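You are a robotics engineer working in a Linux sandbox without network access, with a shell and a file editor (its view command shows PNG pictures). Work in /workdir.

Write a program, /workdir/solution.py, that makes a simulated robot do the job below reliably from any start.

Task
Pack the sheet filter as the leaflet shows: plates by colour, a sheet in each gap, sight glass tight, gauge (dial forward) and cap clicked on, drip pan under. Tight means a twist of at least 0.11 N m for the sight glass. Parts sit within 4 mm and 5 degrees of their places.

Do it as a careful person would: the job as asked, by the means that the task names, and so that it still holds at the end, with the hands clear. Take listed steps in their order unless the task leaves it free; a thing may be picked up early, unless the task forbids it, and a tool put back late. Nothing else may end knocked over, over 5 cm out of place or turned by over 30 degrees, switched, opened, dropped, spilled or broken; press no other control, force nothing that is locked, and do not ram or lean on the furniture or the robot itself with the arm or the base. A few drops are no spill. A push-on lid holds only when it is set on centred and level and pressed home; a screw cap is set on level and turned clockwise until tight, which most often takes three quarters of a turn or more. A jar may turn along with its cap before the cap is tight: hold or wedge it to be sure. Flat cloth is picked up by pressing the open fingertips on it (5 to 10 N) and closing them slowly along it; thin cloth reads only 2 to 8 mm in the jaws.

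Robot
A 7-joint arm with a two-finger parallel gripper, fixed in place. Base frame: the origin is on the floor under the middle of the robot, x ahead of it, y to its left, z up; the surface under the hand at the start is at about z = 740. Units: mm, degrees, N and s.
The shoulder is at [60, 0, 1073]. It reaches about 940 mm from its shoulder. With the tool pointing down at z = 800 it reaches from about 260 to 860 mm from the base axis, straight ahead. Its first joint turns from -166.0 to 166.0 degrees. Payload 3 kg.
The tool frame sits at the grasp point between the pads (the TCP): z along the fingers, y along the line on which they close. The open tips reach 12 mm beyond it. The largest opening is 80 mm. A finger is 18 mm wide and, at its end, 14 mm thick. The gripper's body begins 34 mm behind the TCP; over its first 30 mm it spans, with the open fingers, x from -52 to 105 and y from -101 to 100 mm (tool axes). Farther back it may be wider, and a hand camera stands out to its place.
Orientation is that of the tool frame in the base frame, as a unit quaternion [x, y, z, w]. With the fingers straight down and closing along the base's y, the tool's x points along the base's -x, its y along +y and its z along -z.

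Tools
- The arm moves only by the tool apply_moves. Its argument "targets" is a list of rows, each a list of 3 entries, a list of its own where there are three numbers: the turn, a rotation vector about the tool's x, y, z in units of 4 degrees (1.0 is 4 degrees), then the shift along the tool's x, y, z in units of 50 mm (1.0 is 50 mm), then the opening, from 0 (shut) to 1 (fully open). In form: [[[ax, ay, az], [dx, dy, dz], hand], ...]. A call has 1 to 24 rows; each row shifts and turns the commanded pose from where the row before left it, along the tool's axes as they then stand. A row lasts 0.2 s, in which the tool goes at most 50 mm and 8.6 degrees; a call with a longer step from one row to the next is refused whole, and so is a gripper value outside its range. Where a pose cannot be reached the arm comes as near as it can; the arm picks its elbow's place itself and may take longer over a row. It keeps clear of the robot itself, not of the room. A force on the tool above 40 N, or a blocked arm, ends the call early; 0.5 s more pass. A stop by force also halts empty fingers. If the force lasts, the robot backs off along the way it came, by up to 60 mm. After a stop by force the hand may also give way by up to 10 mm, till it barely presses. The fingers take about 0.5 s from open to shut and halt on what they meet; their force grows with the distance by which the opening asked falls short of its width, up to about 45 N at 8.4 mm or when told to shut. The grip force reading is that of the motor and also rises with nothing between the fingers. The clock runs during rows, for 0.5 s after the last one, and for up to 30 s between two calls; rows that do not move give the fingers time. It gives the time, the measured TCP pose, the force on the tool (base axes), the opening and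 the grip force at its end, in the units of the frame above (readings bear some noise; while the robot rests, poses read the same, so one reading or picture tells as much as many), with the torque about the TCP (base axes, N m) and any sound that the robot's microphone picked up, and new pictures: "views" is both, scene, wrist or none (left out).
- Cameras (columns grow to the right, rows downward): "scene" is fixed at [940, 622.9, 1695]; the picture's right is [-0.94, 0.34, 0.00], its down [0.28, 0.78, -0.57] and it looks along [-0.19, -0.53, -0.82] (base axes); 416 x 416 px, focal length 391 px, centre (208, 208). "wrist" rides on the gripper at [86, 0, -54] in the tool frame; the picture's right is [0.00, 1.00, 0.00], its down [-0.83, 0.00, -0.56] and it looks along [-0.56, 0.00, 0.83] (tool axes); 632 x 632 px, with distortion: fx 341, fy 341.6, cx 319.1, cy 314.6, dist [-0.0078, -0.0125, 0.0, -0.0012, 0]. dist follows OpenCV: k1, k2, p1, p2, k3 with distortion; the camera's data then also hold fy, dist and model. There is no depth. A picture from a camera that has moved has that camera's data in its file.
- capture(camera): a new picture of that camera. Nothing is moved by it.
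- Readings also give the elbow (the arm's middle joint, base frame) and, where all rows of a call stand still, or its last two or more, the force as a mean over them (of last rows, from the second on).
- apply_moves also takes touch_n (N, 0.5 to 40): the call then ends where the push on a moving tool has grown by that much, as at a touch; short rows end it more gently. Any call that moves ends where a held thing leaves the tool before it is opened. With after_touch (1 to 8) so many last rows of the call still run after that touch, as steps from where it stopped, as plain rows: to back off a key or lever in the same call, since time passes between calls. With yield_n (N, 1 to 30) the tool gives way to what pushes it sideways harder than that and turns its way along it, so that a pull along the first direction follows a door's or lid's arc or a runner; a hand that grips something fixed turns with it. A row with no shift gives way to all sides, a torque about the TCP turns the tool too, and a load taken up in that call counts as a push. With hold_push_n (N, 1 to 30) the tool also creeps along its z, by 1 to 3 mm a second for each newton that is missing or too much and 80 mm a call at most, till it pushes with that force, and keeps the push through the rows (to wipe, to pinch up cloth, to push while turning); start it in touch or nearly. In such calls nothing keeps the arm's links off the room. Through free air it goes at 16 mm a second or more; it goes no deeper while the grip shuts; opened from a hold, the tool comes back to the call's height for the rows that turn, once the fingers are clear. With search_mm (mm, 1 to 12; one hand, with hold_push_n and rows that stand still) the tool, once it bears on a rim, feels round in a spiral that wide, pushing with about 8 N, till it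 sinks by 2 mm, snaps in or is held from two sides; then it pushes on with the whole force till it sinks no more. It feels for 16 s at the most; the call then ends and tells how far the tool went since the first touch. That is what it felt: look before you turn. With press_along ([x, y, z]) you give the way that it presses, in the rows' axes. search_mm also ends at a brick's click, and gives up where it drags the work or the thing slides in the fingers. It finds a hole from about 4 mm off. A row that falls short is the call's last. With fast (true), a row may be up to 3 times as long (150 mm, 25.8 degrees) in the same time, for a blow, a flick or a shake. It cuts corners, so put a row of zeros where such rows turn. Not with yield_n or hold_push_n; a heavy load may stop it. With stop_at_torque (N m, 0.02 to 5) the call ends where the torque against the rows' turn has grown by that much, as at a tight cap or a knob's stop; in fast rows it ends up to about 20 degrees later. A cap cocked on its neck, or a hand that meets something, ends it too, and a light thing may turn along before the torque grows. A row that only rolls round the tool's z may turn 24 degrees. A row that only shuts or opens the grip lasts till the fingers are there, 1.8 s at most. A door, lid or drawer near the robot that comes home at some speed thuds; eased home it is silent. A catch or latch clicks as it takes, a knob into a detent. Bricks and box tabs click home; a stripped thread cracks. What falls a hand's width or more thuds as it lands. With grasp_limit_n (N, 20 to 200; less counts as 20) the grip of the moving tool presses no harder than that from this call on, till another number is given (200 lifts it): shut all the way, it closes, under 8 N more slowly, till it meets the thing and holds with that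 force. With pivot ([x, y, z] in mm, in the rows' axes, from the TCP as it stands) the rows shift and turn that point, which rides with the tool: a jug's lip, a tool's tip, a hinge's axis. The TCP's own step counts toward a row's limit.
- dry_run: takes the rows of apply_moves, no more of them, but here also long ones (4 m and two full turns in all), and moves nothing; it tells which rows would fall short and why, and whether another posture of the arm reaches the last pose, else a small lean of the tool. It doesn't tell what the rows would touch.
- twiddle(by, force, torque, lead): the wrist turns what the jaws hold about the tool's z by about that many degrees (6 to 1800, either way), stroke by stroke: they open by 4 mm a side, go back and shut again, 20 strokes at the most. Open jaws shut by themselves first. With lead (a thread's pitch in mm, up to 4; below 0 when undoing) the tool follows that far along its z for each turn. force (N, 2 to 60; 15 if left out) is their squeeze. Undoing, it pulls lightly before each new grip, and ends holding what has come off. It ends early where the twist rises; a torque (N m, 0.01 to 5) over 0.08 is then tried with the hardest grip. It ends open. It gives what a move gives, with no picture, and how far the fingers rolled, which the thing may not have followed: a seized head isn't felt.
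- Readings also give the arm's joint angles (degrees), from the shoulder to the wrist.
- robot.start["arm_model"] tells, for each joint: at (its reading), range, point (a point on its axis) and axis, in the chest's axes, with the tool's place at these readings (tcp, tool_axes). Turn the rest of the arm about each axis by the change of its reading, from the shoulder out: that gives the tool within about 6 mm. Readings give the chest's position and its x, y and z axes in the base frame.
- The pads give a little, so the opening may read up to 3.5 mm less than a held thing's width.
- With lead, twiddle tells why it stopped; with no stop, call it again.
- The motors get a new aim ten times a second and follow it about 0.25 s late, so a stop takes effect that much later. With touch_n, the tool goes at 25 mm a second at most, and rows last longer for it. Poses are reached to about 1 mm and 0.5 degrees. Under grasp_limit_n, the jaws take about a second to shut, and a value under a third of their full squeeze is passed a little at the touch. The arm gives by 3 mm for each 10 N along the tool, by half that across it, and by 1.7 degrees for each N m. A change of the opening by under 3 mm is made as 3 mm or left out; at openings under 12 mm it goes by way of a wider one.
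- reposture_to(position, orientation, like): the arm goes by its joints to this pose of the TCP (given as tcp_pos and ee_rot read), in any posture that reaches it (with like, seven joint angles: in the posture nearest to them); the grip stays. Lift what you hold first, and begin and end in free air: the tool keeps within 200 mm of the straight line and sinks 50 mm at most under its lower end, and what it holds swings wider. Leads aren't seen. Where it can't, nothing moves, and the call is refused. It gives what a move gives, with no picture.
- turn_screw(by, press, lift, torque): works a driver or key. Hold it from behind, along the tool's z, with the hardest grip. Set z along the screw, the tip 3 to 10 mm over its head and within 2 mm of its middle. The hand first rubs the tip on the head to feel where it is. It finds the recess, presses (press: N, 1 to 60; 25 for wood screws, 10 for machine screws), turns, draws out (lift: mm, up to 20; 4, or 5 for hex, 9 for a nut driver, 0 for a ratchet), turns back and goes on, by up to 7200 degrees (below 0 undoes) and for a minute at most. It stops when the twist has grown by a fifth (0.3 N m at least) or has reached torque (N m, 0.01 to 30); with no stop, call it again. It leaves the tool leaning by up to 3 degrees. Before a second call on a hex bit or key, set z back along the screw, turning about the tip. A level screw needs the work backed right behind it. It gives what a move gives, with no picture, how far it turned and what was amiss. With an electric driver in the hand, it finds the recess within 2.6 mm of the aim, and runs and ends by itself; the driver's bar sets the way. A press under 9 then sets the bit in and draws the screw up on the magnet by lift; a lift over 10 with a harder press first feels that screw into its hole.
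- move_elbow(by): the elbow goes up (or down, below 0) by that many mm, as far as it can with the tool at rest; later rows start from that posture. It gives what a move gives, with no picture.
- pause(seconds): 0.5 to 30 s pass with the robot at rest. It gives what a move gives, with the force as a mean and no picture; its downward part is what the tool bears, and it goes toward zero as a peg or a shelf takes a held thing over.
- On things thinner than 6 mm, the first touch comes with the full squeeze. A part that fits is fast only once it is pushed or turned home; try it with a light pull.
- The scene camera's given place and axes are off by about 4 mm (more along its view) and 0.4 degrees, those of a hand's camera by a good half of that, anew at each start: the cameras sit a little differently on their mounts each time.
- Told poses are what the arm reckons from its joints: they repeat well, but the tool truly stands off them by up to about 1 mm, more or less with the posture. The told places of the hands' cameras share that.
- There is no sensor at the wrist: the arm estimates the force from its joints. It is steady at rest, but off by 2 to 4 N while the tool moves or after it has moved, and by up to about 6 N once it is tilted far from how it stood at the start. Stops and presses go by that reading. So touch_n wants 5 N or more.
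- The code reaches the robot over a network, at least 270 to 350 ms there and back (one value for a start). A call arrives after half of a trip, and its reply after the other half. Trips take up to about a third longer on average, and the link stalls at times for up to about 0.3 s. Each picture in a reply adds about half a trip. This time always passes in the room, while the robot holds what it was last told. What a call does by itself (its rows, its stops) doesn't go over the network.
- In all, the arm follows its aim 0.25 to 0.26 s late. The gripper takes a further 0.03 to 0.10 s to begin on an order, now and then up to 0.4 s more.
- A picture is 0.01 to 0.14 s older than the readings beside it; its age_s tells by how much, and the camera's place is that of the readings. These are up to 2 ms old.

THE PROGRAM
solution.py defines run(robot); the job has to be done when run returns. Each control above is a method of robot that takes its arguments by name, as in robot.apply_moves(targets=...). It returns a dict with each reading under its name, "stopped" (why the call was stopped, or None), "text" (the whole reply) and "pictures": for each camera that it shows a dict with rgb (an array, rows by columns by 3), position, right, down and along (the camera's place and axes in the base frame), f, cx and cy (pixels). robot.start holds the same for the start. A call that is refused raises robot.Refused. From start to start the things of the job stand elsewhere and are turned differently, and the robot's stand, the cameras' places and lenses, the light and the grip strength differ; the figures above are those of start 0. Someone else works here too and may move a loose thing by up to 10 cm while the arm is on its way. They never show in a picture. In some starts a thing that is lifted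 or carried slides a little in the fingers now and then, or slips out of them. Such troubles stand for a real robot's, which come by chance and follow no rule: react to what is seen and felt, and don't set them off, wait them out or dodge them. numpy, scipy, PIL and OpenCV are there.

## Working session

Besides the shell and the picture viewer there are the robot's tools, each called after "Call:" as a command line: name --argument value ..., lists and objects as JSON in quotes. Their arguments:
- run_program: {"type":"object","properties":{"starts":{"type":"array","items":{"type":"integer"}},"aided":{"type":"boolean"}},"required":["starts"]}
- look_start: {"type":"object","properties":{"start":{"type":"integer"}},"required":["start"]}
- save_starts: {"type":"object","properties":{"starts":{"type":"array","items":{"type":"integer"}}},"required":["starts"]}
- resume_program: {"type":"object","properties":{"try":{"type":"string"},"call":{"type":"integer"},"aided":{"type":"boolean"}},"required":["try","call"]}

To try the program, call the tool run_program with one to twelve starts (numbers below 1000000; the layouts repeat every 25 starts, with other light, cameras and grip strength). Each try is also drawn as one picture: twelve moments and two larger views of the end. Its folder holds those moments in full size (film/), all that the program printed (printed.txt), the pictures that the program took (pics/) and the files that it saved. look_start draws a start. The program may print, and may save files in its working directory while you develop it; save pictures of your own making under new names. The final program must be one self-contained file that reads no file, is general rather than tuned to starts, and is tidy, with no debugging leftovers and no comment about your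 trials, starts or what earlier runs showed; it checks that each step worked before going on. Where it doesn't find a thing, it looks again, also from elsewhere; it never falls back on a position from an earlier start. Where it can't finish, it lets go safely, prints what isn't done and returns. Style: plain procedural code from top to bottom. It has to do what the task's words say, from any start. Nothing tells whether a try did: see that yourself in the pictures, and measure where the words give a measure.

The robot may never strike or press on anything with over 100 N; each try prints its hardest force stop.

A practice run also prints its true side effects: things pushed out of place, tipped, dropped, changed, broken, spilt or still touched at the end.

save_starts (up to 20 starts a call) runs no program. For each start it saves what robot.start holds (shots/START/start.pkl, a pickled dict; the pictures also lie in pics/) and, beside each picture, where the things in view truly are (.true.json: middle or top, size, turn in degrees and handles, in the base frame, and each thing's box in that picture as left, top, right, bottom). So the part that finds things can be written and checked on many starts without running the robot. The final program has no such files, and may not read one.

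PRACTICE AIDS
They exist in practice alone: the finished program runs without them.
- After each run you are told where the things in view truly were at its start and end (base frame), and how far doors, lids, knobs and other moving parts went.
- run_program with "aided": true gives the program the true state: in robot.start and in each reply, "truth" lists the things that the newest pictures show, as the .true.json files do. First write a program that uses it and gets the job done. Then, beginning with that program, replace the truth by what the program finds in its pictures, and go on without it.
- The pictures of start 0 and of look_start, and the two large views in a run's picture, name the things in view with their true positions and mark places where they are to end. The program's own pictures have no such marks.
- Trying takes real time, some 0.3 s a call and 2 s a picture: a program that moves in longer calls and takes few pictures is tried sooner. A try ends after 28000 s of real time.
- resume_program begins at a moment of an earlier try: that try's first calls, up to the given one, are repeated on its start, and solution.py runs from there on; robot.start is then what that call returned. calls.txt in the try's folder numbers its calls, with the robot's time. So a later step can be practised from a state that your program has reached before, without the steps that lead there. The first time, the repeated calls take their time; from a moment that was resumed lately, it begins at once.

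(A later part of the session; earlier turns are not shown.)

```bash
cd /workdir/dev; cat src/d_motion.py src/e_pictures.py src/h_survey.py src/i_grips.py
```

```text
# ---------------------------------------------------------------- moving

def tool_pose(job):
    return pose(job["reply"]["tcp_pos"], Rotation.from_quat(job["reply"]["ee_rot"]).as_matrix())


def width(job):
    return job["reply"]["grip_width"]


def send(job, rows, **options):
    job["reply"] = job["robot"].apply_moves(targets=rows, **options)
    if job["reply"]["stopped"]:
        job["aim"] = tool_pose(job)
    return job["reply"]["stopped"]


def rest_rows(job, count):
    return [[[0, 0, 0], [0, 0, 0], job["hand"]]] * count


def line_rows(job, start, goal, step, swing=8.0):
    """Rows along the straight line between two tool poses."""
    distance, angle = apart(start, goal)
    count = int(max(distance / step, angle / swing)) + 1
    stops = [between(start, goal, k / count) for k in range(count + 1)]
    moves = [inverse(a) @ b for a, b in zip(stops, stops[1:])]
    return [[(rotation_vector(m[:3, :3]) / 4).tolist(), (m[:3, 3] / 50).tolist(), job["hand"]] for m in moves]


def slide(job, goal, step=30.0, **options):
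    """Moves the tool along a straight line. Gives the reason if it was stopped."""
    rows, job["aim"] = line_rows(job, job["aim"], goal, step), goal
    for k in range(0, len(rows), 24):
        stopped = send(job, rows[k:k + 24], **options)
        if stopped:
            return stopped
    return None


def set_opening(job, opening, **options):
    job["hand"] = float(np.clip(opening / 80, 0, 1))
    send(job, rest_rows(job, 2), **options)


def has_hold(job, thickness):
    return max(0.8, thickness - 4.5) < width(job) < thickness + 3


def feel_to(job, goal, force=8):
    """Moves straight to a pose unless something is in the way. Gives the distance that is left.

    The force reading drifts, so a touch counts only if it comes again at the same place."""
    start, last = job["aim"], np.inf
    for _ in range(8):
        if not slide(job, goal, 10, touch_n=force):
            return 0.0
        left = apart(tool_pose(job), goal)[0]
        if left < 2.5 or abs(left - last) < 2 or job["held"] and not has_hold(job, job["held"]["thickness"]):
            break
        last = left
        slide(job, between(goal, start, min(1, (left + 4) / apart(start, goal)[0])))
    return left


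def carried_points(job):
    """Points on the held thing, in the tool frame."""
    if not job["held"]:
        return None
    shape = job["held"]["shape"]
    return carry(job["held"]["pose"], np.vstack([shape["corners"][::1 + len(shape["corners"]) // 40], shape["at"][:50]]))


def spare_room(job, route):
    """By how much the tightest place of a route is wider than wanted; less is wanted near the route's ends."""
    joints = np.vstack([np.linspace(a, b, int(np.abs(b - a).max() / 2) + 3) for a, b in zip(route, route[1:])])
    room = clearance(job, joints, width(job), load=carried_points(job))
    gone = np.r_[0, np.linalg.norm(np.diff(tool_poses(job["arm"], joints)[:, :3, 3], axis=0), axis=1).cumsum()]
    wanted = np.minimum(22, np.minimum(room[0] + 0.2 * gone, room[-1] + 0.2 * (gone[-1] - gone)))
    return (room - wanted).min()


def plan_route(job, goal):
    """Postures by way of which the arm gets to a posture: straight, swung up from the shoulder, or by a detour."""
    start, up, dice = np.array(job["reply"]["joint angles"]), -np.eye(7)[1], np.random.default_rng(0)
    routes = [[start, goal]]
    for lift in (5, 10, 17, 26, 38):
        routes += [[start, (start + goal) / 2 + lift * up, goal], [start, goal + lift * up, goal],
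                   [start, start + lift * up, goal], [start, start + lift * up, goal + lift * up, goal]]
    for lift in np.linspace(2, 25, 120):
        first, second = lift * up + dice.normal(size=(2, 7)) * (7, 3, 0, 10, 0, 8, 0)
        routes.append([start, start + first, goal + second, goal])
    low, high = job["arm"]["limits"].T
    best, most = None, -np.inf
    for route in routes:
        spare = spare_room(job, route) if ((low < route) & (route < high)).all() else -np.inf
        if spare > most:
            best, most = route[1:], spare
        if spare > -3:
            break
    if most < -12:
        raise Trouble("there is no free way for the arm")
    return best


def swing_to(job, joints, goal=None, splits=3):
    """One move by the joints; made in halves if the robot refuses it whole."""
    goal = tool_poses(job["arm"], joints[None])[0] if goal is None else goal
    try:
        job["reply"] = job["robot"].reposture_to(position=goal[:3, 3].tolist(), like=joints.tolist(),
                                                 orientation=Rotation.from_matrix(goal[:3, :3]).as_quat().tolist())
    except job["robot"].Refused as refusal:
        if splits == 0:
            raise Trouble(f"the arm can't get there ({refusal})")
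        swing_to(job, (joints + job["reply"]["joint angles"]) / 2, splits=splits - 1)
        return swing_to(job, joints, goal, splits - 1)
    job["aim"] = tool_pose(job) if job["reply"]["stopped"] else goal
    if job["reply"]["stopped"]:
        raise Trouble(f"the arm was stopped on its way ({job['reply']['stopped']})")


def travel(job, goal):
    """Brings the tool to a pose, clear of all that is known to be on the table."""
    joints, reached = solve_joints(job["arm"], goal[None], plain_postures(job["arm"], goal[None]), 30)
    if not reached[0]:
        raise Trouble("a pose is out of reach")
    route = plan_route(job, joints[0])
    for stop in route:
        swing_to(job, stop, goal if stop is route[-1] else None)

# ---------------------------------------------------------------- pictures

def make_view(picture, correction=np.eye(4)):
    axes = np.array([picture["right"], picture["down"], picture["along"]], float).T
    told = pose(picture["position"], Rotation.from_matrix(axes).as_matrix())
    image = cv2.GaussianBlur(picture["rgb"].astype(np.float32), (0, 0), 0.7)
    image *= 190 / np.percentile(image.max(2), 85)
    return dict(told=told, eye=told @ correction, image=image, size=len(image), blind=[],
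                focal=np.array([picture["f"], picture.get("fy", picture["f"])]),
                centre=np.array([picture["cx"], picture["cy"]]) - 0.5, distortion=picture.get("dist", [0] * 5))


def finger_shape(opening):
    solids = [box(-22, 22, -104, 104, -110, -32)]
    for s in (-1, 1):
        inner = s * opening / 2
        solids += [box(-10.5, 10.5, inner - s, inner + s * 15.5, -11, 13.5),
                   np.vstack([box(-10.5, 10.5, inner + s * 5, inner + s * 17, -9, -8),
                              box(-13, 13, inner + s * 12, inner + s * 28, -26, -25)]),
                   box(-13, 13, inner + s * 6, inner + s * 28, -40, -23)]
    return make_shape([(None, corners) for corners in solids], 100)


def take_picture(job):
    reply = job["robot"].capture(camera="wrist")
    view = make_view(reply["pictures"]["wrist"], job["correction"])
    view["tool"] = view["told"] @ inverse(job["mount"])
    view["blind"] = [(finger_shape(width(job)), view["tool"])]
    return view


def project(view, points):
    points, eye = np.asarray(points), view["eye"]
    x, y, depth = eye[:3, :3].T @ (points.reshape(-1, 3) - eye[:3, 3]).T
    x, y = np.clip(np.array([x, y]) / np.maximum(depth, 1), -1.6, 1.6)
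    k1, k2, p1, p2, k3 = view["distortion"]
    r = x * x + y * y
    scale = 1 + r * (k1 + r * (k2 + r * k3)) + 2 * (p1 * y + p2 * x)
    pixels = np.array([x * scale + p2 * r, y * scale + p1 * r]).T * view["focal"] + view["centre"]
    return pixels.reshape(points.shape[:-1] + (2,))


def look_at(job, target, distances, bearing=0, pitch=65):
    """Takes a picture of a point from the best pose near the wanted distance, bearing and pitch.

    The bearing is that of the camera's gaze, counted from the direction in which the arm reaches."""
    target = np.asarray(target, float)
    outward = np.degrees(np.arctan2(*(target - job["arm"]["point"][0])[1::-1]))
    poses, penalty = [], []
    for rank, distance in enumerate(distances):
        for aside in (0, -20, 20, -45, 45, -75, 75):
            for steeper in (0, -12, 12, -24, -36):
                gaze = turn(Z, outward + bearing + aside) @ turn(Y, pitch + steeper)
                axes = gaze @ np.array([Y, Z, X]).T @ turn(X, -9)
                poses.append([pose(target - distance * gaze[:, 0], axes) @ inverse(job["mount"])])
                penalty.append(12 * rank + 0.4 * abs(aside) + 0.7 * abs(steeper))
    cost = rate_paths(job, poses, width(job), need=20)[:, 0] + penalty
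    if np.isinf(cost.min()):
        raise Trouble("there is no pose to look from")
    travel(job, poses[cost.argmin()][0])
    return take_picture(job)



# ---------------------------------------------------------------- finding the things

def others_than(job, *names):
    return [thing for name, thing in job["things"].items() if name not in names]


def middle_of(job, name):
    shape, T = job["things"][name]
    return carry(T, shape["middle"])


def on_filter(job, x, y, z, yaw=0):
    return job["things"]["filter"][1] @ flat(x, y, z, yaw)


def look_round(job, target, distances, bearings, pitch=65):
    return [look_at(job, target, distances, bearing, pitch) for bearing in bearings]


def calibrate(job, views, T, reaches):
    """Fits the filter's pose together with the hand camera's seat on its mount."""
    T, _ = refine(views, FILTER, T, others_than(job, "filter"), FILTER["play"], reaches,
                  camera_play=(3, 3, 5, 0.4, 0.4, 0.4))
    job["correction"] = inverse(views[0]["told"]) @ views[0]["eye"]
    job["things"]["filter"] = FILTER, T


def find_filter(job):
    """Sweeps the table from high up, then looks at the filter from three sides. Gives all the pictures."""
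    views, foot = [], job["arm"]["point"][0] * (1, 1, 0) + TABLE * Z
    for bearings in ((30, 0, -30), (-60, 60), (90, -90), (45, 15, -15, -45)):
        views += [look_at(job, foot + 600 * turn(Z, bearing)[:, 0], (500, 560), pitch=68) for bearing in bearings]
        rating, T = search(views, FILTER, foot + 400 * X, 750, [])
        if rating < 0.12:
            continue
        views += look_round(job, carry(T, 80 * Z), (330, 380, 430), (0, -75, 75))
        calibrate(job, views, search(views[-3:], FILTER, T[:3, 3], 60, [])[1], (12, 8, 6, 4, 3, 2, 2))
        rating, T = max((fit(views[-3:], FILTER, on_filter(job, 0, 0, 0, yaw), []) for yaw in (0, 180)),
                        key=lambda pair: pair[0])
        note(job, "filter", rating, T)
        if rating > 0.3:
            calibrate(job, views, T, (4, 3, 2, 2))
            return views
    raise Trouble("the filter is not to be seen")


def find(job, name, shape, views, centre, reach):
    """Searches the pictures for a thing. If it isn't in them, looks again from elsewhere and searches more widely."""
    others, close = others_than(job, name), (230, 280, 350, 430, 480)
    rating, T = search(views, shape, centre, reach, others)
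    for attempt in range(3):
        note(job, name, rating, T)
        if rating > 0.33:
            break
        if attempt == 0:
            fresh = look_round(job, centre if rating < 0.15 else carry(T, shape["middle"]), close, (-60, 0, 60), 75)
        else:
            reach += 150
            fresh = [view for way in ways_round(120) for view in look_round(
                job, centre + 0.4 * reach * turn(Z, 60 * attempt) @ way, close[2:], (-30, 30))]
        rating, T = max([(rating, T), search(fresh, shape, centre, reach, others, 16)], key=lambda pair: pair[0])
    if rating < 0.25:
        job["things"].pop(name, None)
        raise Trouble(f"the {name} is not to be seen")
    job["things"][name] = shape, T


def find_row(job, row, names, views, centre):
    """Finds a holder with its flat things, which are taken to face the same way as the filter."""
    find(job, names[0], row, views, centre, 450)
    T = job["things"][names[0]][1]
    for name, (shape, place) in zip(names, row["parts"]):
        flipped = angle_between(T[:3, 0], on_filter(job, 0, 0, 0)[:3, 0]) > 90
        job["things"][name] = shape, T @ place @ flat(0, 0, 0, 180 * flipped)


def survey(job):
    """Finds the filter, what stands round it and the parts. The hand stays high until the tall things are known."""
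    views = find_filter(job)
    inlet_side, outlet_side = on_filter(job, -250, 0, 40)[:3, 3], on_filter(job, 320, 0, 0)[:3, 3]
    views += look_round(job, inlet_side, (430, 480), (0,)) + look_round(job, outlet_side, (450, 500), (0, -50, 50))
    find(job, "leaflet", LEAFLET, views[-7:], middle_of(job, "filter"), 550)
    find_row(job, PLATE_ROW, ["plate holder"] + PLATES, views[-7:], inlet_side)
    find_row(job, SHEET_ROW, ["sheet holder"] + SHEETS, views[-7:], inlet_side)
    find(job, "drip pan", PAN, views[-7:], outlet_side, 450)
    find(job, "stave rack", RACK, views[-3:], outlet_side, 380)
    job["floor"] = TABLE + 100

    views = views[-7:] + [look_at(job, on_filter(job, x, 0, 110)[:3, 3], (200, 240, 290), bearing, pitch)
                          for x, bearing, pitch in ((60, 60, 45), (0, 0, 80), (-60, -60, 45))]
    calibrate(job, views, on_filter(job, 0, 0, 0), (4, 3, 2, 2))
    note(job, "filter", *fit(views, FILTER, on_filter(job, 0, 0, 0), others_than(job, "filter")))
    views = views[4:7] + look_round(job, outlet_side, (280, 330, 380), (-60, 0, 60), 70)
    for name, shape in (("gauge", GAUGE), ("sight glass", GLASS), ("board", BOARD)):
        find(job, name, shape, views, outlet_side, 230)
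    rating, T = search(views, CAP, outlet_side, 230, others_than(job))
    note(job, "cap", rating, T)
    if rating > 0.2:
        job["things"]["cap"] = CAP, T
    job["floor"] = TABLE


# ---------------------------------------------------------------- choosing grips

def drawn_back(tools, distance=50):
    return tools @ pose(-distance * Z)


def rate_grips(job, name, T, grips, placing):
    """For each family of grips that the arm can make on a thing at a pose: the least cost, and the grip."""
    shape, best = job["things"][name][0], {}
    tools = T @ np.array([grip["pose"] for grip in grips])
    tilt = np.degrees(np.arccos(np.clip(-tools[:, 2, 2], -1, 1)))
    openings = np.array([grip["thickness"] + shape["release"] if placing else grip["opening"] for grip in grips])
    paths = np.stack([tools, drawn_back(tools, 25), drawn_back(tools), raised(tools, shape["lift"])], 1)
    for opening in np.unique(openings[tilt < 70]):
        some = np.flatnonzero((openings == opening) & (tilt < 70))
        for k, cost in zip(some, rate_paths(job, paths[some], opening, skip=(name,))[:, -1]):
            family, cost = grips[k]["family"] or id(grips[k]), cost + 0.6 * tilt[k] + grips[k]["cost"] / 2
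            if cost < best.get(family, (np.inf,))[0]:
                best[family] = cost, grips[k]
    return best


def link(taking, placing):
    """The cheapest way to take a thing and place it without changing the hold: cost, first grip and second grip."""
    return min(((taking[family][0] + placing[family][0], taking[family][1], placing[family][1])
                for family in taking if family in placing), key=lambda way: way[0], default=(np.inf, None, None))


def free_stands(job, name):
    """Poses in which a thing can be set down on bare table between the other things, within easy reach."""
    shape, others = job["things"][name][0], others_than(job, name)
    hull = ConvexHull([T[:2, 3] for _, T in others]).equations
    spots = carry(on_filter(job, 0, 0, 0), np.mgrid[-500:500:15, -400:400:15, 5:6].reshape(3, -1).T)
    spots = spots[(spots[:, :2] @ hull[:, :2].T + hull[:, 2] < 25).all(1)]
    room = np.minimum(distance_to(others, spots), distance_to(others, spots + 80 * Z))
    reach = np.linalg.norm((spots - job["arm"]["point"][0])[:, :2], axis=1)
    merit = room - 0.15 * np.abs(reach - 560) - 0.05 * np.linalg.norm(spots - middle_of(job, name), axis=1)
    chosen = []
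    for k in np.argsort(-merit):
        if room[k] > shape["radius"] and len(chosen) < 4 and all(np.linalg.norm(spots[k] - c) > 90 for c in chosen):
            chosen.append(spots[k])
    return [flat(*spot[:2], TABLE, yaw) @ pose(-carry(rest, shape["middle"]) * (1, 1, 0)) @ rest
            for spot in chosen for rest, span in shape["stands"] for yaw in range(0, span, 60)]


def plan_move(job, name, goal, most_lean):
    """The next move of a thing towards its goal: the grips to take it and to place it, and where it is placed.

    Where one hold won't do, the thing is first set down on the table, twice at the most."""
    shape, T = job["things"][name]
    if shape is GLASS and angle_between(T[:3, 2], Z) > 20:
        level = unit(np.cross(Z, T[:3, 2]))
        T = pose(T[:3, 3], np.c_[level, np.cross(T[:3, 2], level), T[:3, 2]])
        job["things"][name] = shape, T
    here = rate_grips(job, name, T, shape["grips"], False)
    there = rate_grips(job, name, goal, [grip for grip in shape["grips"] if grip["lean"] <= most_lean], True)
    ways = [(*link(here, there), goal)]
    if ways[0][0] > 150 and here and there:
        stands = free_stands(job, name)
        rated = [rate_grips(job, name, stand, shape["grips"], False) for stand in stands]
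        last = [link(grips, there)[0] for grips in rated]
        for stand, grips, finish in zip(stands, rated, last):
            cost, take, place = link(here, grips)
            finish = min(finish, *(link(grips, other)[0] + rest + 40 for other, rest in zip(rated, last)))
            ways.append((cost + finish + 40, take, place, stand))
    cost, take, place, target = min(ways, key=lambda way: way[0])
    log(job, f"plan {name}: direct {ways[0][0]:.0f} best {cost:.0f} of {len(ways)} here {len(here)} there {len(there)}")
    if np.isinf(cost):
        raise Trouble(f"there is no way to hold the {name}")
    return take, place, target
```

```bash
cd /workdir/dev; cat src/j_handling.py src/k_steps.py src/z_dev.py; cat wrap.py
```

```text
# ---------------------------------------------------------------- taking and placing

def confirm(job, name, views, play, least):
    """Whether the pictures show a thing about where it is thought to be. If so, its pose is brought up to date."""
    shape, T = job["things"][name]
    seen, share = refine(views, shape, T, others_than(job, name), play, (10, 7, 4, 3, 2))
    note(job, f"confirm{len(views)} {name} moved {np.round(apart(seen, T), 1)} colour {colour_share(views, shape, seen, others_than(job, name)):.2f}", share, seen)
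    keep(job, "confirm", views[-1], name, seen, T)
    if share > least:
        job["things"][name] = shape, seen
    return share > least


def locate(job, name):
    """Looks at a thing from two sides. If it isn't where it was, searches for it."""
    shape, T = job["things"][name]
    centre = middle_of(job, name)
    set_opening(job, 80)
    views = look_round(job, centre, 3 * shape["radius"] * np.array([1, 1.25, 1.6]) + 60 * (shape["radius"] < 70), (-45, 45))
    if not confirm(job, name, views, shape["play"], 0.5):
        find(job, name, shape, views + [look_at(job, centre, (330, 400), pitch=80)], centre, 150)


def close_in(job, name, grip):
    """Brings the open fingers round a thing, after a last look at it from close by. Gives the thing's pose."""
    shape, T = job["things"][name]
    set_opening(job, grip["opening"])
    travel(job, drawn_back(T @ grip["pose"]))
    if not confirm(job, name, [take_picture(job)], (3, 3, 0, 0, 0, 3), 0.4):
        raise Trouble(f"the {name} is not where it was")
    seen = job["things"][name][1]
    slide(job, drawn_back(seen @ grip["pose"], 30))
    if feel_to(job, seen @ grip["pose"]) > 2.5:
        raise Trouble(f"something is in the fingers' way to the {name}")
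    return seen


def take_hold(job, name, grip):
    T = close_in(job, name, grip)
    set_opening(job, 0)
    if not has_hold(job, grip["thickness"]):
        set_opening(job, grip["opening"])
        raise Trouble(f"the fingers missed the {name}")
    job["held"] = dict(name=name, shape=job["things"].pop(name)[0], pose=inverse(grip["pose"]),
                       thickness=grip["thickness"], origin=T)


def check_hold(job):
    if not has_hold(job, job["held"]["thickness"]):
        raise Trouble(f"the {job['held']['name']} slipped out of the fingers")


def carrying(job, goal, height=0):
    """The tool pose that brings the held thing to a pose, or to a height above it."""
    return raised(goal @ inverse(job["held"]["pose"]), height)


def fit_in_hand(view, shape, expected, others):
    """The pose of a held thing, which may have slid and turned between the pads, and how well it fits."""
    tool, best = view["tool"], (-np.inf, 0, expected)
    down = unit(-tool[2, :3] * (1, 0, 1))
    for sunk, angle in [(0, 0)] + [(sunk, angle) for sunk in range(0, 25, 3) for angle in (0, -5, 5, -11, 11)]:
        guess = tool @ pose(sunk * down, turn(Y, angle)) @ inverse(tool) @ expected
        T, share = refine([view], shape, guess, others, (1.5, 0.3, 1.5, 0.3, 2, 0.3), (14, 8, 5, 3, 2), tool[:3, :3])
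        merit = share - 0.003 * sum(apart(T, expected))
        if merit > best[0]:
            best = merit, share, T
        if best[0] > 0.9:
            break
    return best[1:]


def look_in_hand(job):
    """Sees how the thing sits between the fingers, in case it has slid."""
    check_hold(job)
    view, held = take_picture(job), job["held"]
    share, T = fit_in_hand(view, held["shape"], view["tool"] @ held["pose"], list(job["things"].values()))
    change = inverse(view["tool"]) @ T @ inverse(held["pose"])
    log(job, f"in hand {held['name']} {share:.2f} {change[:3, 3].round(1)} {rotation_vector(change[:3, :3]).round(1)}")
    keep(job, "hand", view, held["name"], T, view["tool"] @ held["pose"])
    if share > 0.3:
        held["pose"] = inverse(view["tool"]) @ T


def release(job):
    """Opens the fingers a little and draws the hand back."""
    held, job["held"] = job["held"], None
    job["things"][held["name"]] = held["shape"], tool_pose(job) @ held["pose"]
    set_opening(job, held["thickness"] + held["shape"]["release"])
    slide(job, drawn_back(job["aim"]), 15)


def set_down(job, goal, nudges=((0, 0),), slack=4.0):
    """Lowers the held thing to a pose. If it meets something on the way, lifts it and tries again a little aside."""
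    for x, y in nudges:
        look_in_hand(job)
        aim, lift = goal @ flat(x, y, 0), job["held"]["shape"]["lift"]
        slide(job, carrying(job, aim, lift))
        slide(job, carrying(job, aim, lift - 22))
        left = feel_to(job, carrying(job, aim, -1.5))
        check_hold(job)
        log(job, f"set down left {left:.1f}")
        if left < slack:
            return
        slide(job, carrying(job, aim, lift))
    raise Trouble(f"the {job['held']['name']} doesn't go down")


def let_go(job):
    """Frees the hand after trouble. A thing that is still held is put back where it came from."""
    held = job["held"]
    if held and has_hold(job, held["thickness"]):
        try:
            slide(job, raised(job["aim"], 25))
            travel(job, carrying(job, held["origin"], held["shape"]["lift"]))
            set_down(job, held["origin"], ((0, 0), (1, 0), (-1, 0)))
        except Trouble:
            feel_to(job, raised(job["aim"], TABLE + 15 - job["aim"][2, 3]))
    if held:
        release(job)
    else:
        slide(job, drawn_back(job["aim"], 30), 15)


def move(job, name, goal, finish, most_lean):
    """Takes a thing and carries it to its goal, or to a stand on the way there. Tells whether it was the goal."""
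    take, place, target = plan_move(job, name, goal, most_lean)
    take_hold(job, name, take)
    lift = job["held"]["shape"]["lift"]
    slide(job, raised(job["aim"], lift), 20)
    check_hold(job)
    job["held"].update(pose=inverse(place["pose"]), origin=job["held"]["origin"] @ take["pose"] @ inverse(place["pose"]))
    travel(job, carrying(job, target, lift))
    (finish if target is goal else set_down)(job, target)
    release(job)
    return target is goal


def misplacement(job, name, goal):
    """How far a thing's middle is from its place, and by what angle it is turned; round things may face any way."""
    shape, T = job["things"][name]
    angle = angle_between(T[:3, 2], goal[:3, 2]) if shape is GLASS or shape is CAP else apart(T, goal)[1]
    return np.linalg.norm(middle_of(job, name) - carry(goal, shape["middle"])), angle


def in_place(job, name, goal):
    distance, angle = misplacement(job, name, goal)
    log(job, f"off {distance:.1f} {angle:.1f}")
    return distance < 3.2 and angle < 4


def bring(job, name, goal, finish, most_lean=180):
    """Gets a thing to its place, beginning anew from wherever it is seen after anything goes wrong."""
    reason = f"the {name} is not seen in its place"
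    for _ in range(7):
        try:
            if (move(job, name, goal, finish, most_lean)
                    and confirm(job, name, [take_picture(job)], (0.6, 0.6, 0.6, 0.6, 0.6, 2), 0.4)
                    and in_place(job, name, goal)):
                job["things"][name] = job["things"][name][0], goal
                return
        except Trouble as trouble:
            log(job, "TROUBLE", trouble)
            reason = str(trouble)
            let_go(job)
        locate(job, name)
        if in_place(job, name, goal):
            return
    raise Trouble(reason)


# ---------------------------------------------------------------- the steps

def slot_in(job, goal):
    set_down(job, goal, ((0, 0), (0.9, 0), (-0.9, 0), (0, 2), (0, -2)))


def press(job, rows, force, **options):
    """Pushes the held thing straight down with a steady force."""
    send(job, rest_rows(job, rows), hold_push_n=force, press_along=(-job["aim"][2, :3]).tolist(), **options)
    job["aim"] = tool_pose(job)
    check_hold(job)
    return "snap" in str(job["reply"].get("heard"))


def height_over(job, goal):
    return (tool_pose(job) @ job["held"]["pose"])[2, 3] - goal[2, 3]


def click_on(job, goal):
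    """Presses the held thing home till it clicks, or till it holds against a light pull."""
    for x, y in ((0, 0), (1.5, 0), (-1.5, 0), (0, 1.5), (0, -1.5)):
        look_in_hand(job)
        above = carrying(job, goal @ flat(x, y, 0), job["held"]["shape"]["lift"])
        slide(job, above)
        slide(job, carrying(job, goal @ flat(x, y, 0), 15), 15)
        if press(job, 20, 28, search_mm=4):
            return
        log(job, f"no snap at {height_over(job, goal):.1f}")
        if height_over(job, goal) < 7:
            clicked = press(job, 10, 30)
            press(job, 8, 1)
            if clicked or slide(job, raised(job["aim"], 8), 4, touch_n=6) and height_over(job, goal) < 2.5:
                return
        slide(job, above)
    raise Trouble(f"the {job['held']['name']} doesn't click on")


def screw_on(job, goal):
    """Sets the sight glass on its stud and turns it clockwise till it is down and tight."""
    for x, y in ((0, 0), (1.5, 0), (-1.5, 0), (0, 1.5), (0, -1.5)):
        look_in_hand(job)
        above = carrying(job, goal @ flat(x, y, 0), job["held"]["shape"]["lift"])
        slide(job, above)
        slide(job, carrying(job, goal @ flat(x, y, 0), 16), 15)
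        feel_to(job, carrying(job, goal @ flat(x, y, 0), 4), 7)
        log(job, f"glass touches at {height_over(job, goal):.1f}")
        if height_over(job, goal) > 8:
            press(job, 12, 9, search_mm=4)
        if height_over(job, goal) < 8:
            break
        slide(job, above)
    else:
        raise Trouble("the sight glass doesn't go onto its stud")
    stops = 0
    for _ in range(6):
        job["reply"] = job["robot"].twiddle(by=720, force=20, torque=0.25, lead=1.6)
        job["aim"], job["hand"] = tool_pose(job), width(job) / 80
        stops = stops + 1 if "torque" in str(job["reply"]["stopped"]) else 0
        if stops == 2:
            job["tight"] = True
            return
    release(job)
    raise Trouble("the sight glass doesn't come tight")


def plan_stroke(job, travelled):
    """The grip, or the push on the knob, that takes the pan furthest along its way under the filter."""
    start, best = job["things"]["drip pan"][1], (-np.inf, None, None)
    stops = np.linspace(travelled, PAN_HOME, int(abs(PAN_HOME - travelled) / 5) + 2)
    poses = np.array([start] + [on_filter(job, 0, y, 1.5) for y in stops])
    for opening in {grip["opening"] for grip in PAN["grips"] + PAN_PUSHES}:
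        grips = [grip for grip in PAN["grips"] + PAN_PUSHES if grip["opening"] == opening]
        tools = poses @ np.array([grip["pose"] for grip in grips])[:, None]
        along = rate_paths(job, np.concatenate([drawn_back(tools[:, :1]), tools], 1), opening, ("drip pan",), 3)[:, 2:]
        for grip, path, costs in zip(grips, tools[:, 1:], along):
            count = np.isfinite(costs).sum()
            merit = stops[count - 1] - 0.1 * (costs[count - 1] + grip["cost"]) + 15 * (count == len(stops))
            if count > 1 and merit > best[0]:
                best = merit, grip, stops[count - 1]
    if best[1] is None:
        raise Trouble("there is no room to move the drip pan on")
    return best[1:]


def slide_pan_under(job):
    """Sets the pan down in front of the filter and moves it in, changing the hold as often as the room demands."""
    name, home, reason = "drip pan", on_filter(job, 0, PAN_HOME, 0), "the drip pan doesn't go under"
    for _ in range(14):
        locate(job, name)
        distance, angle = misplacement(job, name, home)
        if distance < 3 and angle < 3.5:
            return
        local = inverse(on_filter(job, 0, 0, 0)) @ job["things"][name][1]
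        if abs(local[0, 3]) > 15 or abs(yaw_of(local)) > 10 or local[1, 3] > 0:
            bring(job, name, on_filter(job, 0, PAN_ENTRY, 0), set_down)
            continue
        try:
            grip, end = plan_stroke(job, local[1, 3])
            log(job, f"stroke {local[1, 3]:.0f} to {end:.0f} grip {grip['pose'][:3, 3].round()} lean {grip['lean']}")
            if grip["opening"]:
                take_hold(job, name, grip)
                slide(job, carrying(job, on_filter(job, 0, local[1, 3], 1.5)), 5)
                feel_to(job, carrying(job, on_filter(job, 0, end, 1.5)))
                slide(job, raised(job["aim"], -1.5))
                release(job)
            else:
                close_in(job, name, grip)
                feel_to(job, on_filter(job, 0, end + PUSH_GAP, 0) @ grip["pose"])
                job["things"][name] = PAN, tool_pose(job) @ inverse(grip["pose"]) @ flat(0, -PUSH_GAP, 0)
                slide(job, drawn_back(pose(-5 * home[:3, 1]) @ job["aim"]), 15)
        except Trouble as trouble:
            log(job, "TROUBLE", trouble)
            reason = str(trouble)
            if job["held"]:
                release(job)
            let_go(job)
    raise Trouble(reason)


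def fit_part(job, name):
    """One step of the leaflet."""
    if name in PLATES:
        bring(job, name, on_filter(job, PLATE_SLOTS[PLATES.index(name)], SLOT_Y, 40), slot_in)
    elif name in SHEETS:
        bring(job, name, on_filter(job, SHEET_SLOTS[SHEETS.index(name)], SLOT_Y, 40), slot_in)
    elif name == "gauge":
        locate(job, name)
        bring(job, name, on_filter(job, -114, 0, 116.5), click_on)
    elif name == "sight glass":
        locate(job, name)
        bring(job, name, on_filter(job, 114, -1.8, 112), screw_on, most_lean=0)
    elif name == "cap":
        job["things"].setdefault(name, (CAP, job["things"]["board"][1] @ flat(0, 70, 7)))
        locate(job, name)
        bring(job, name, on_filter(job, 114, -1.8, 177.5), click_on)
    else:
        slide_pan_under(job)


def run(robot):
    start = robot.start
    job = dict(robot=robot, reply=start, arm=make_arm(start), things={}, floor=TABLE + 265, held=None, hand=1.0,
               correction=np.eye(4))
    job["aim"] = tool_pose(job)
    job["mount"] = inverse(job["aim"]) @ make_view(start["pictures"]["wrist"])["told"]
    left = PLATES + SHEETS + ["gauge", "sight glass", "cap", "drip pan"]
    try:
        survey(job)
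        while left:
            fit_part(job, left[0])
            left.pop(0)
        print("The filter is packed.")
    except (Trouble, robot.Refused) as trouble:
        print(f"Stopped: {trouble}. Not done: {', '.join(left)}.")


def note(job, name, rating, T):  # DEV
    if T is not None:
        F = job["things"]["filter"][1] if "filter" in job["things"] and name != "filter" else np.eye(4)
        L = inverse(F) @ T
        log(job, f"{name} {rating:.2f} {L[:3, 3].round(1)} yaw {yaw_of(L):.1f} tilt {angle_between(L[:3, 2], Z):.1f}")
    else:
        log(job, name + " none")


def log(job, *text):
    print(*text, file=job["robot"].txt, flush=True)


def keep(job, tag, view, name, *poses):
    import pickle
    with open("kept.pkl", "ab") as f:
        pickle.dump((tag, job["robot"].n, name, poses, {k: v[1] for k, v in job["things"].items()}), f)
"""dev wrapper: cached surveys, resuming"""
import sys,os,glob,pickle,time; sys.path.insert(0,'/workdir/dev')
import main
from rec import Rec,read
real=main.survey; real_fit=main.fit_part
def go(robot,seed=True,resume=None,first=None,extra=None):
    t=time.time(); rec=Rec(robot)
    def survey(job):
        s=os.getcwd().split('start')[-1].split('_')[0]; f=f'/workdir/dev/surveys/{s}.pkl'
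        if resume:
            import ov,kv
            path='/workdir/runs/'+resume[0]; th=[k for k in kv.kept(path) if k[1]<=resume[1]][-1][4]
            job['correction']=pickle.load(open(path+'/survey.pkl','rb'))[1]; job['things']={k:(ov.SH[k],T) for k,T in th.items()}; job['floor']=740
            job['reply']=[r for n,k,r in read(path) if not isinstance(r,str) and 'joint angles' in r and r['t']<=robot.start['t']][-1]
            job['aim']=main.tool_pose(job); job['hand']=main.width(job)/80
        elif seed and os.path.exists(f):
            import ov
            th,job['correction']=pickle.load(open(f,'rb')); job['things']={k:(ov.SH[k],T) for k,T in th.items()}; job['floor']=740
        else: real(job)
        for g in ([] if resume else [f])+['survey.pkl']: pickle.dump(({k:v[1] for k,v in job['things'].items()},job['correction']),open(g,'wb'))
        if extra: extra(job)
    state=dict(on=first is None)
    def fit_part(job,name):
        state['on']|=name==first
        if state['on']: real_fit(job,name)
    if resume:
        rec.start=read('/workdir/runs/'+resume[0])[0][2]; rec.f=open('log.pkl','wb'); pickle.dump(('start',{},rec.start),rec.f)
    main.survey=survey; main.fit_part=fit_part
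    main.run(rec); print(round(time.time()-t))
```

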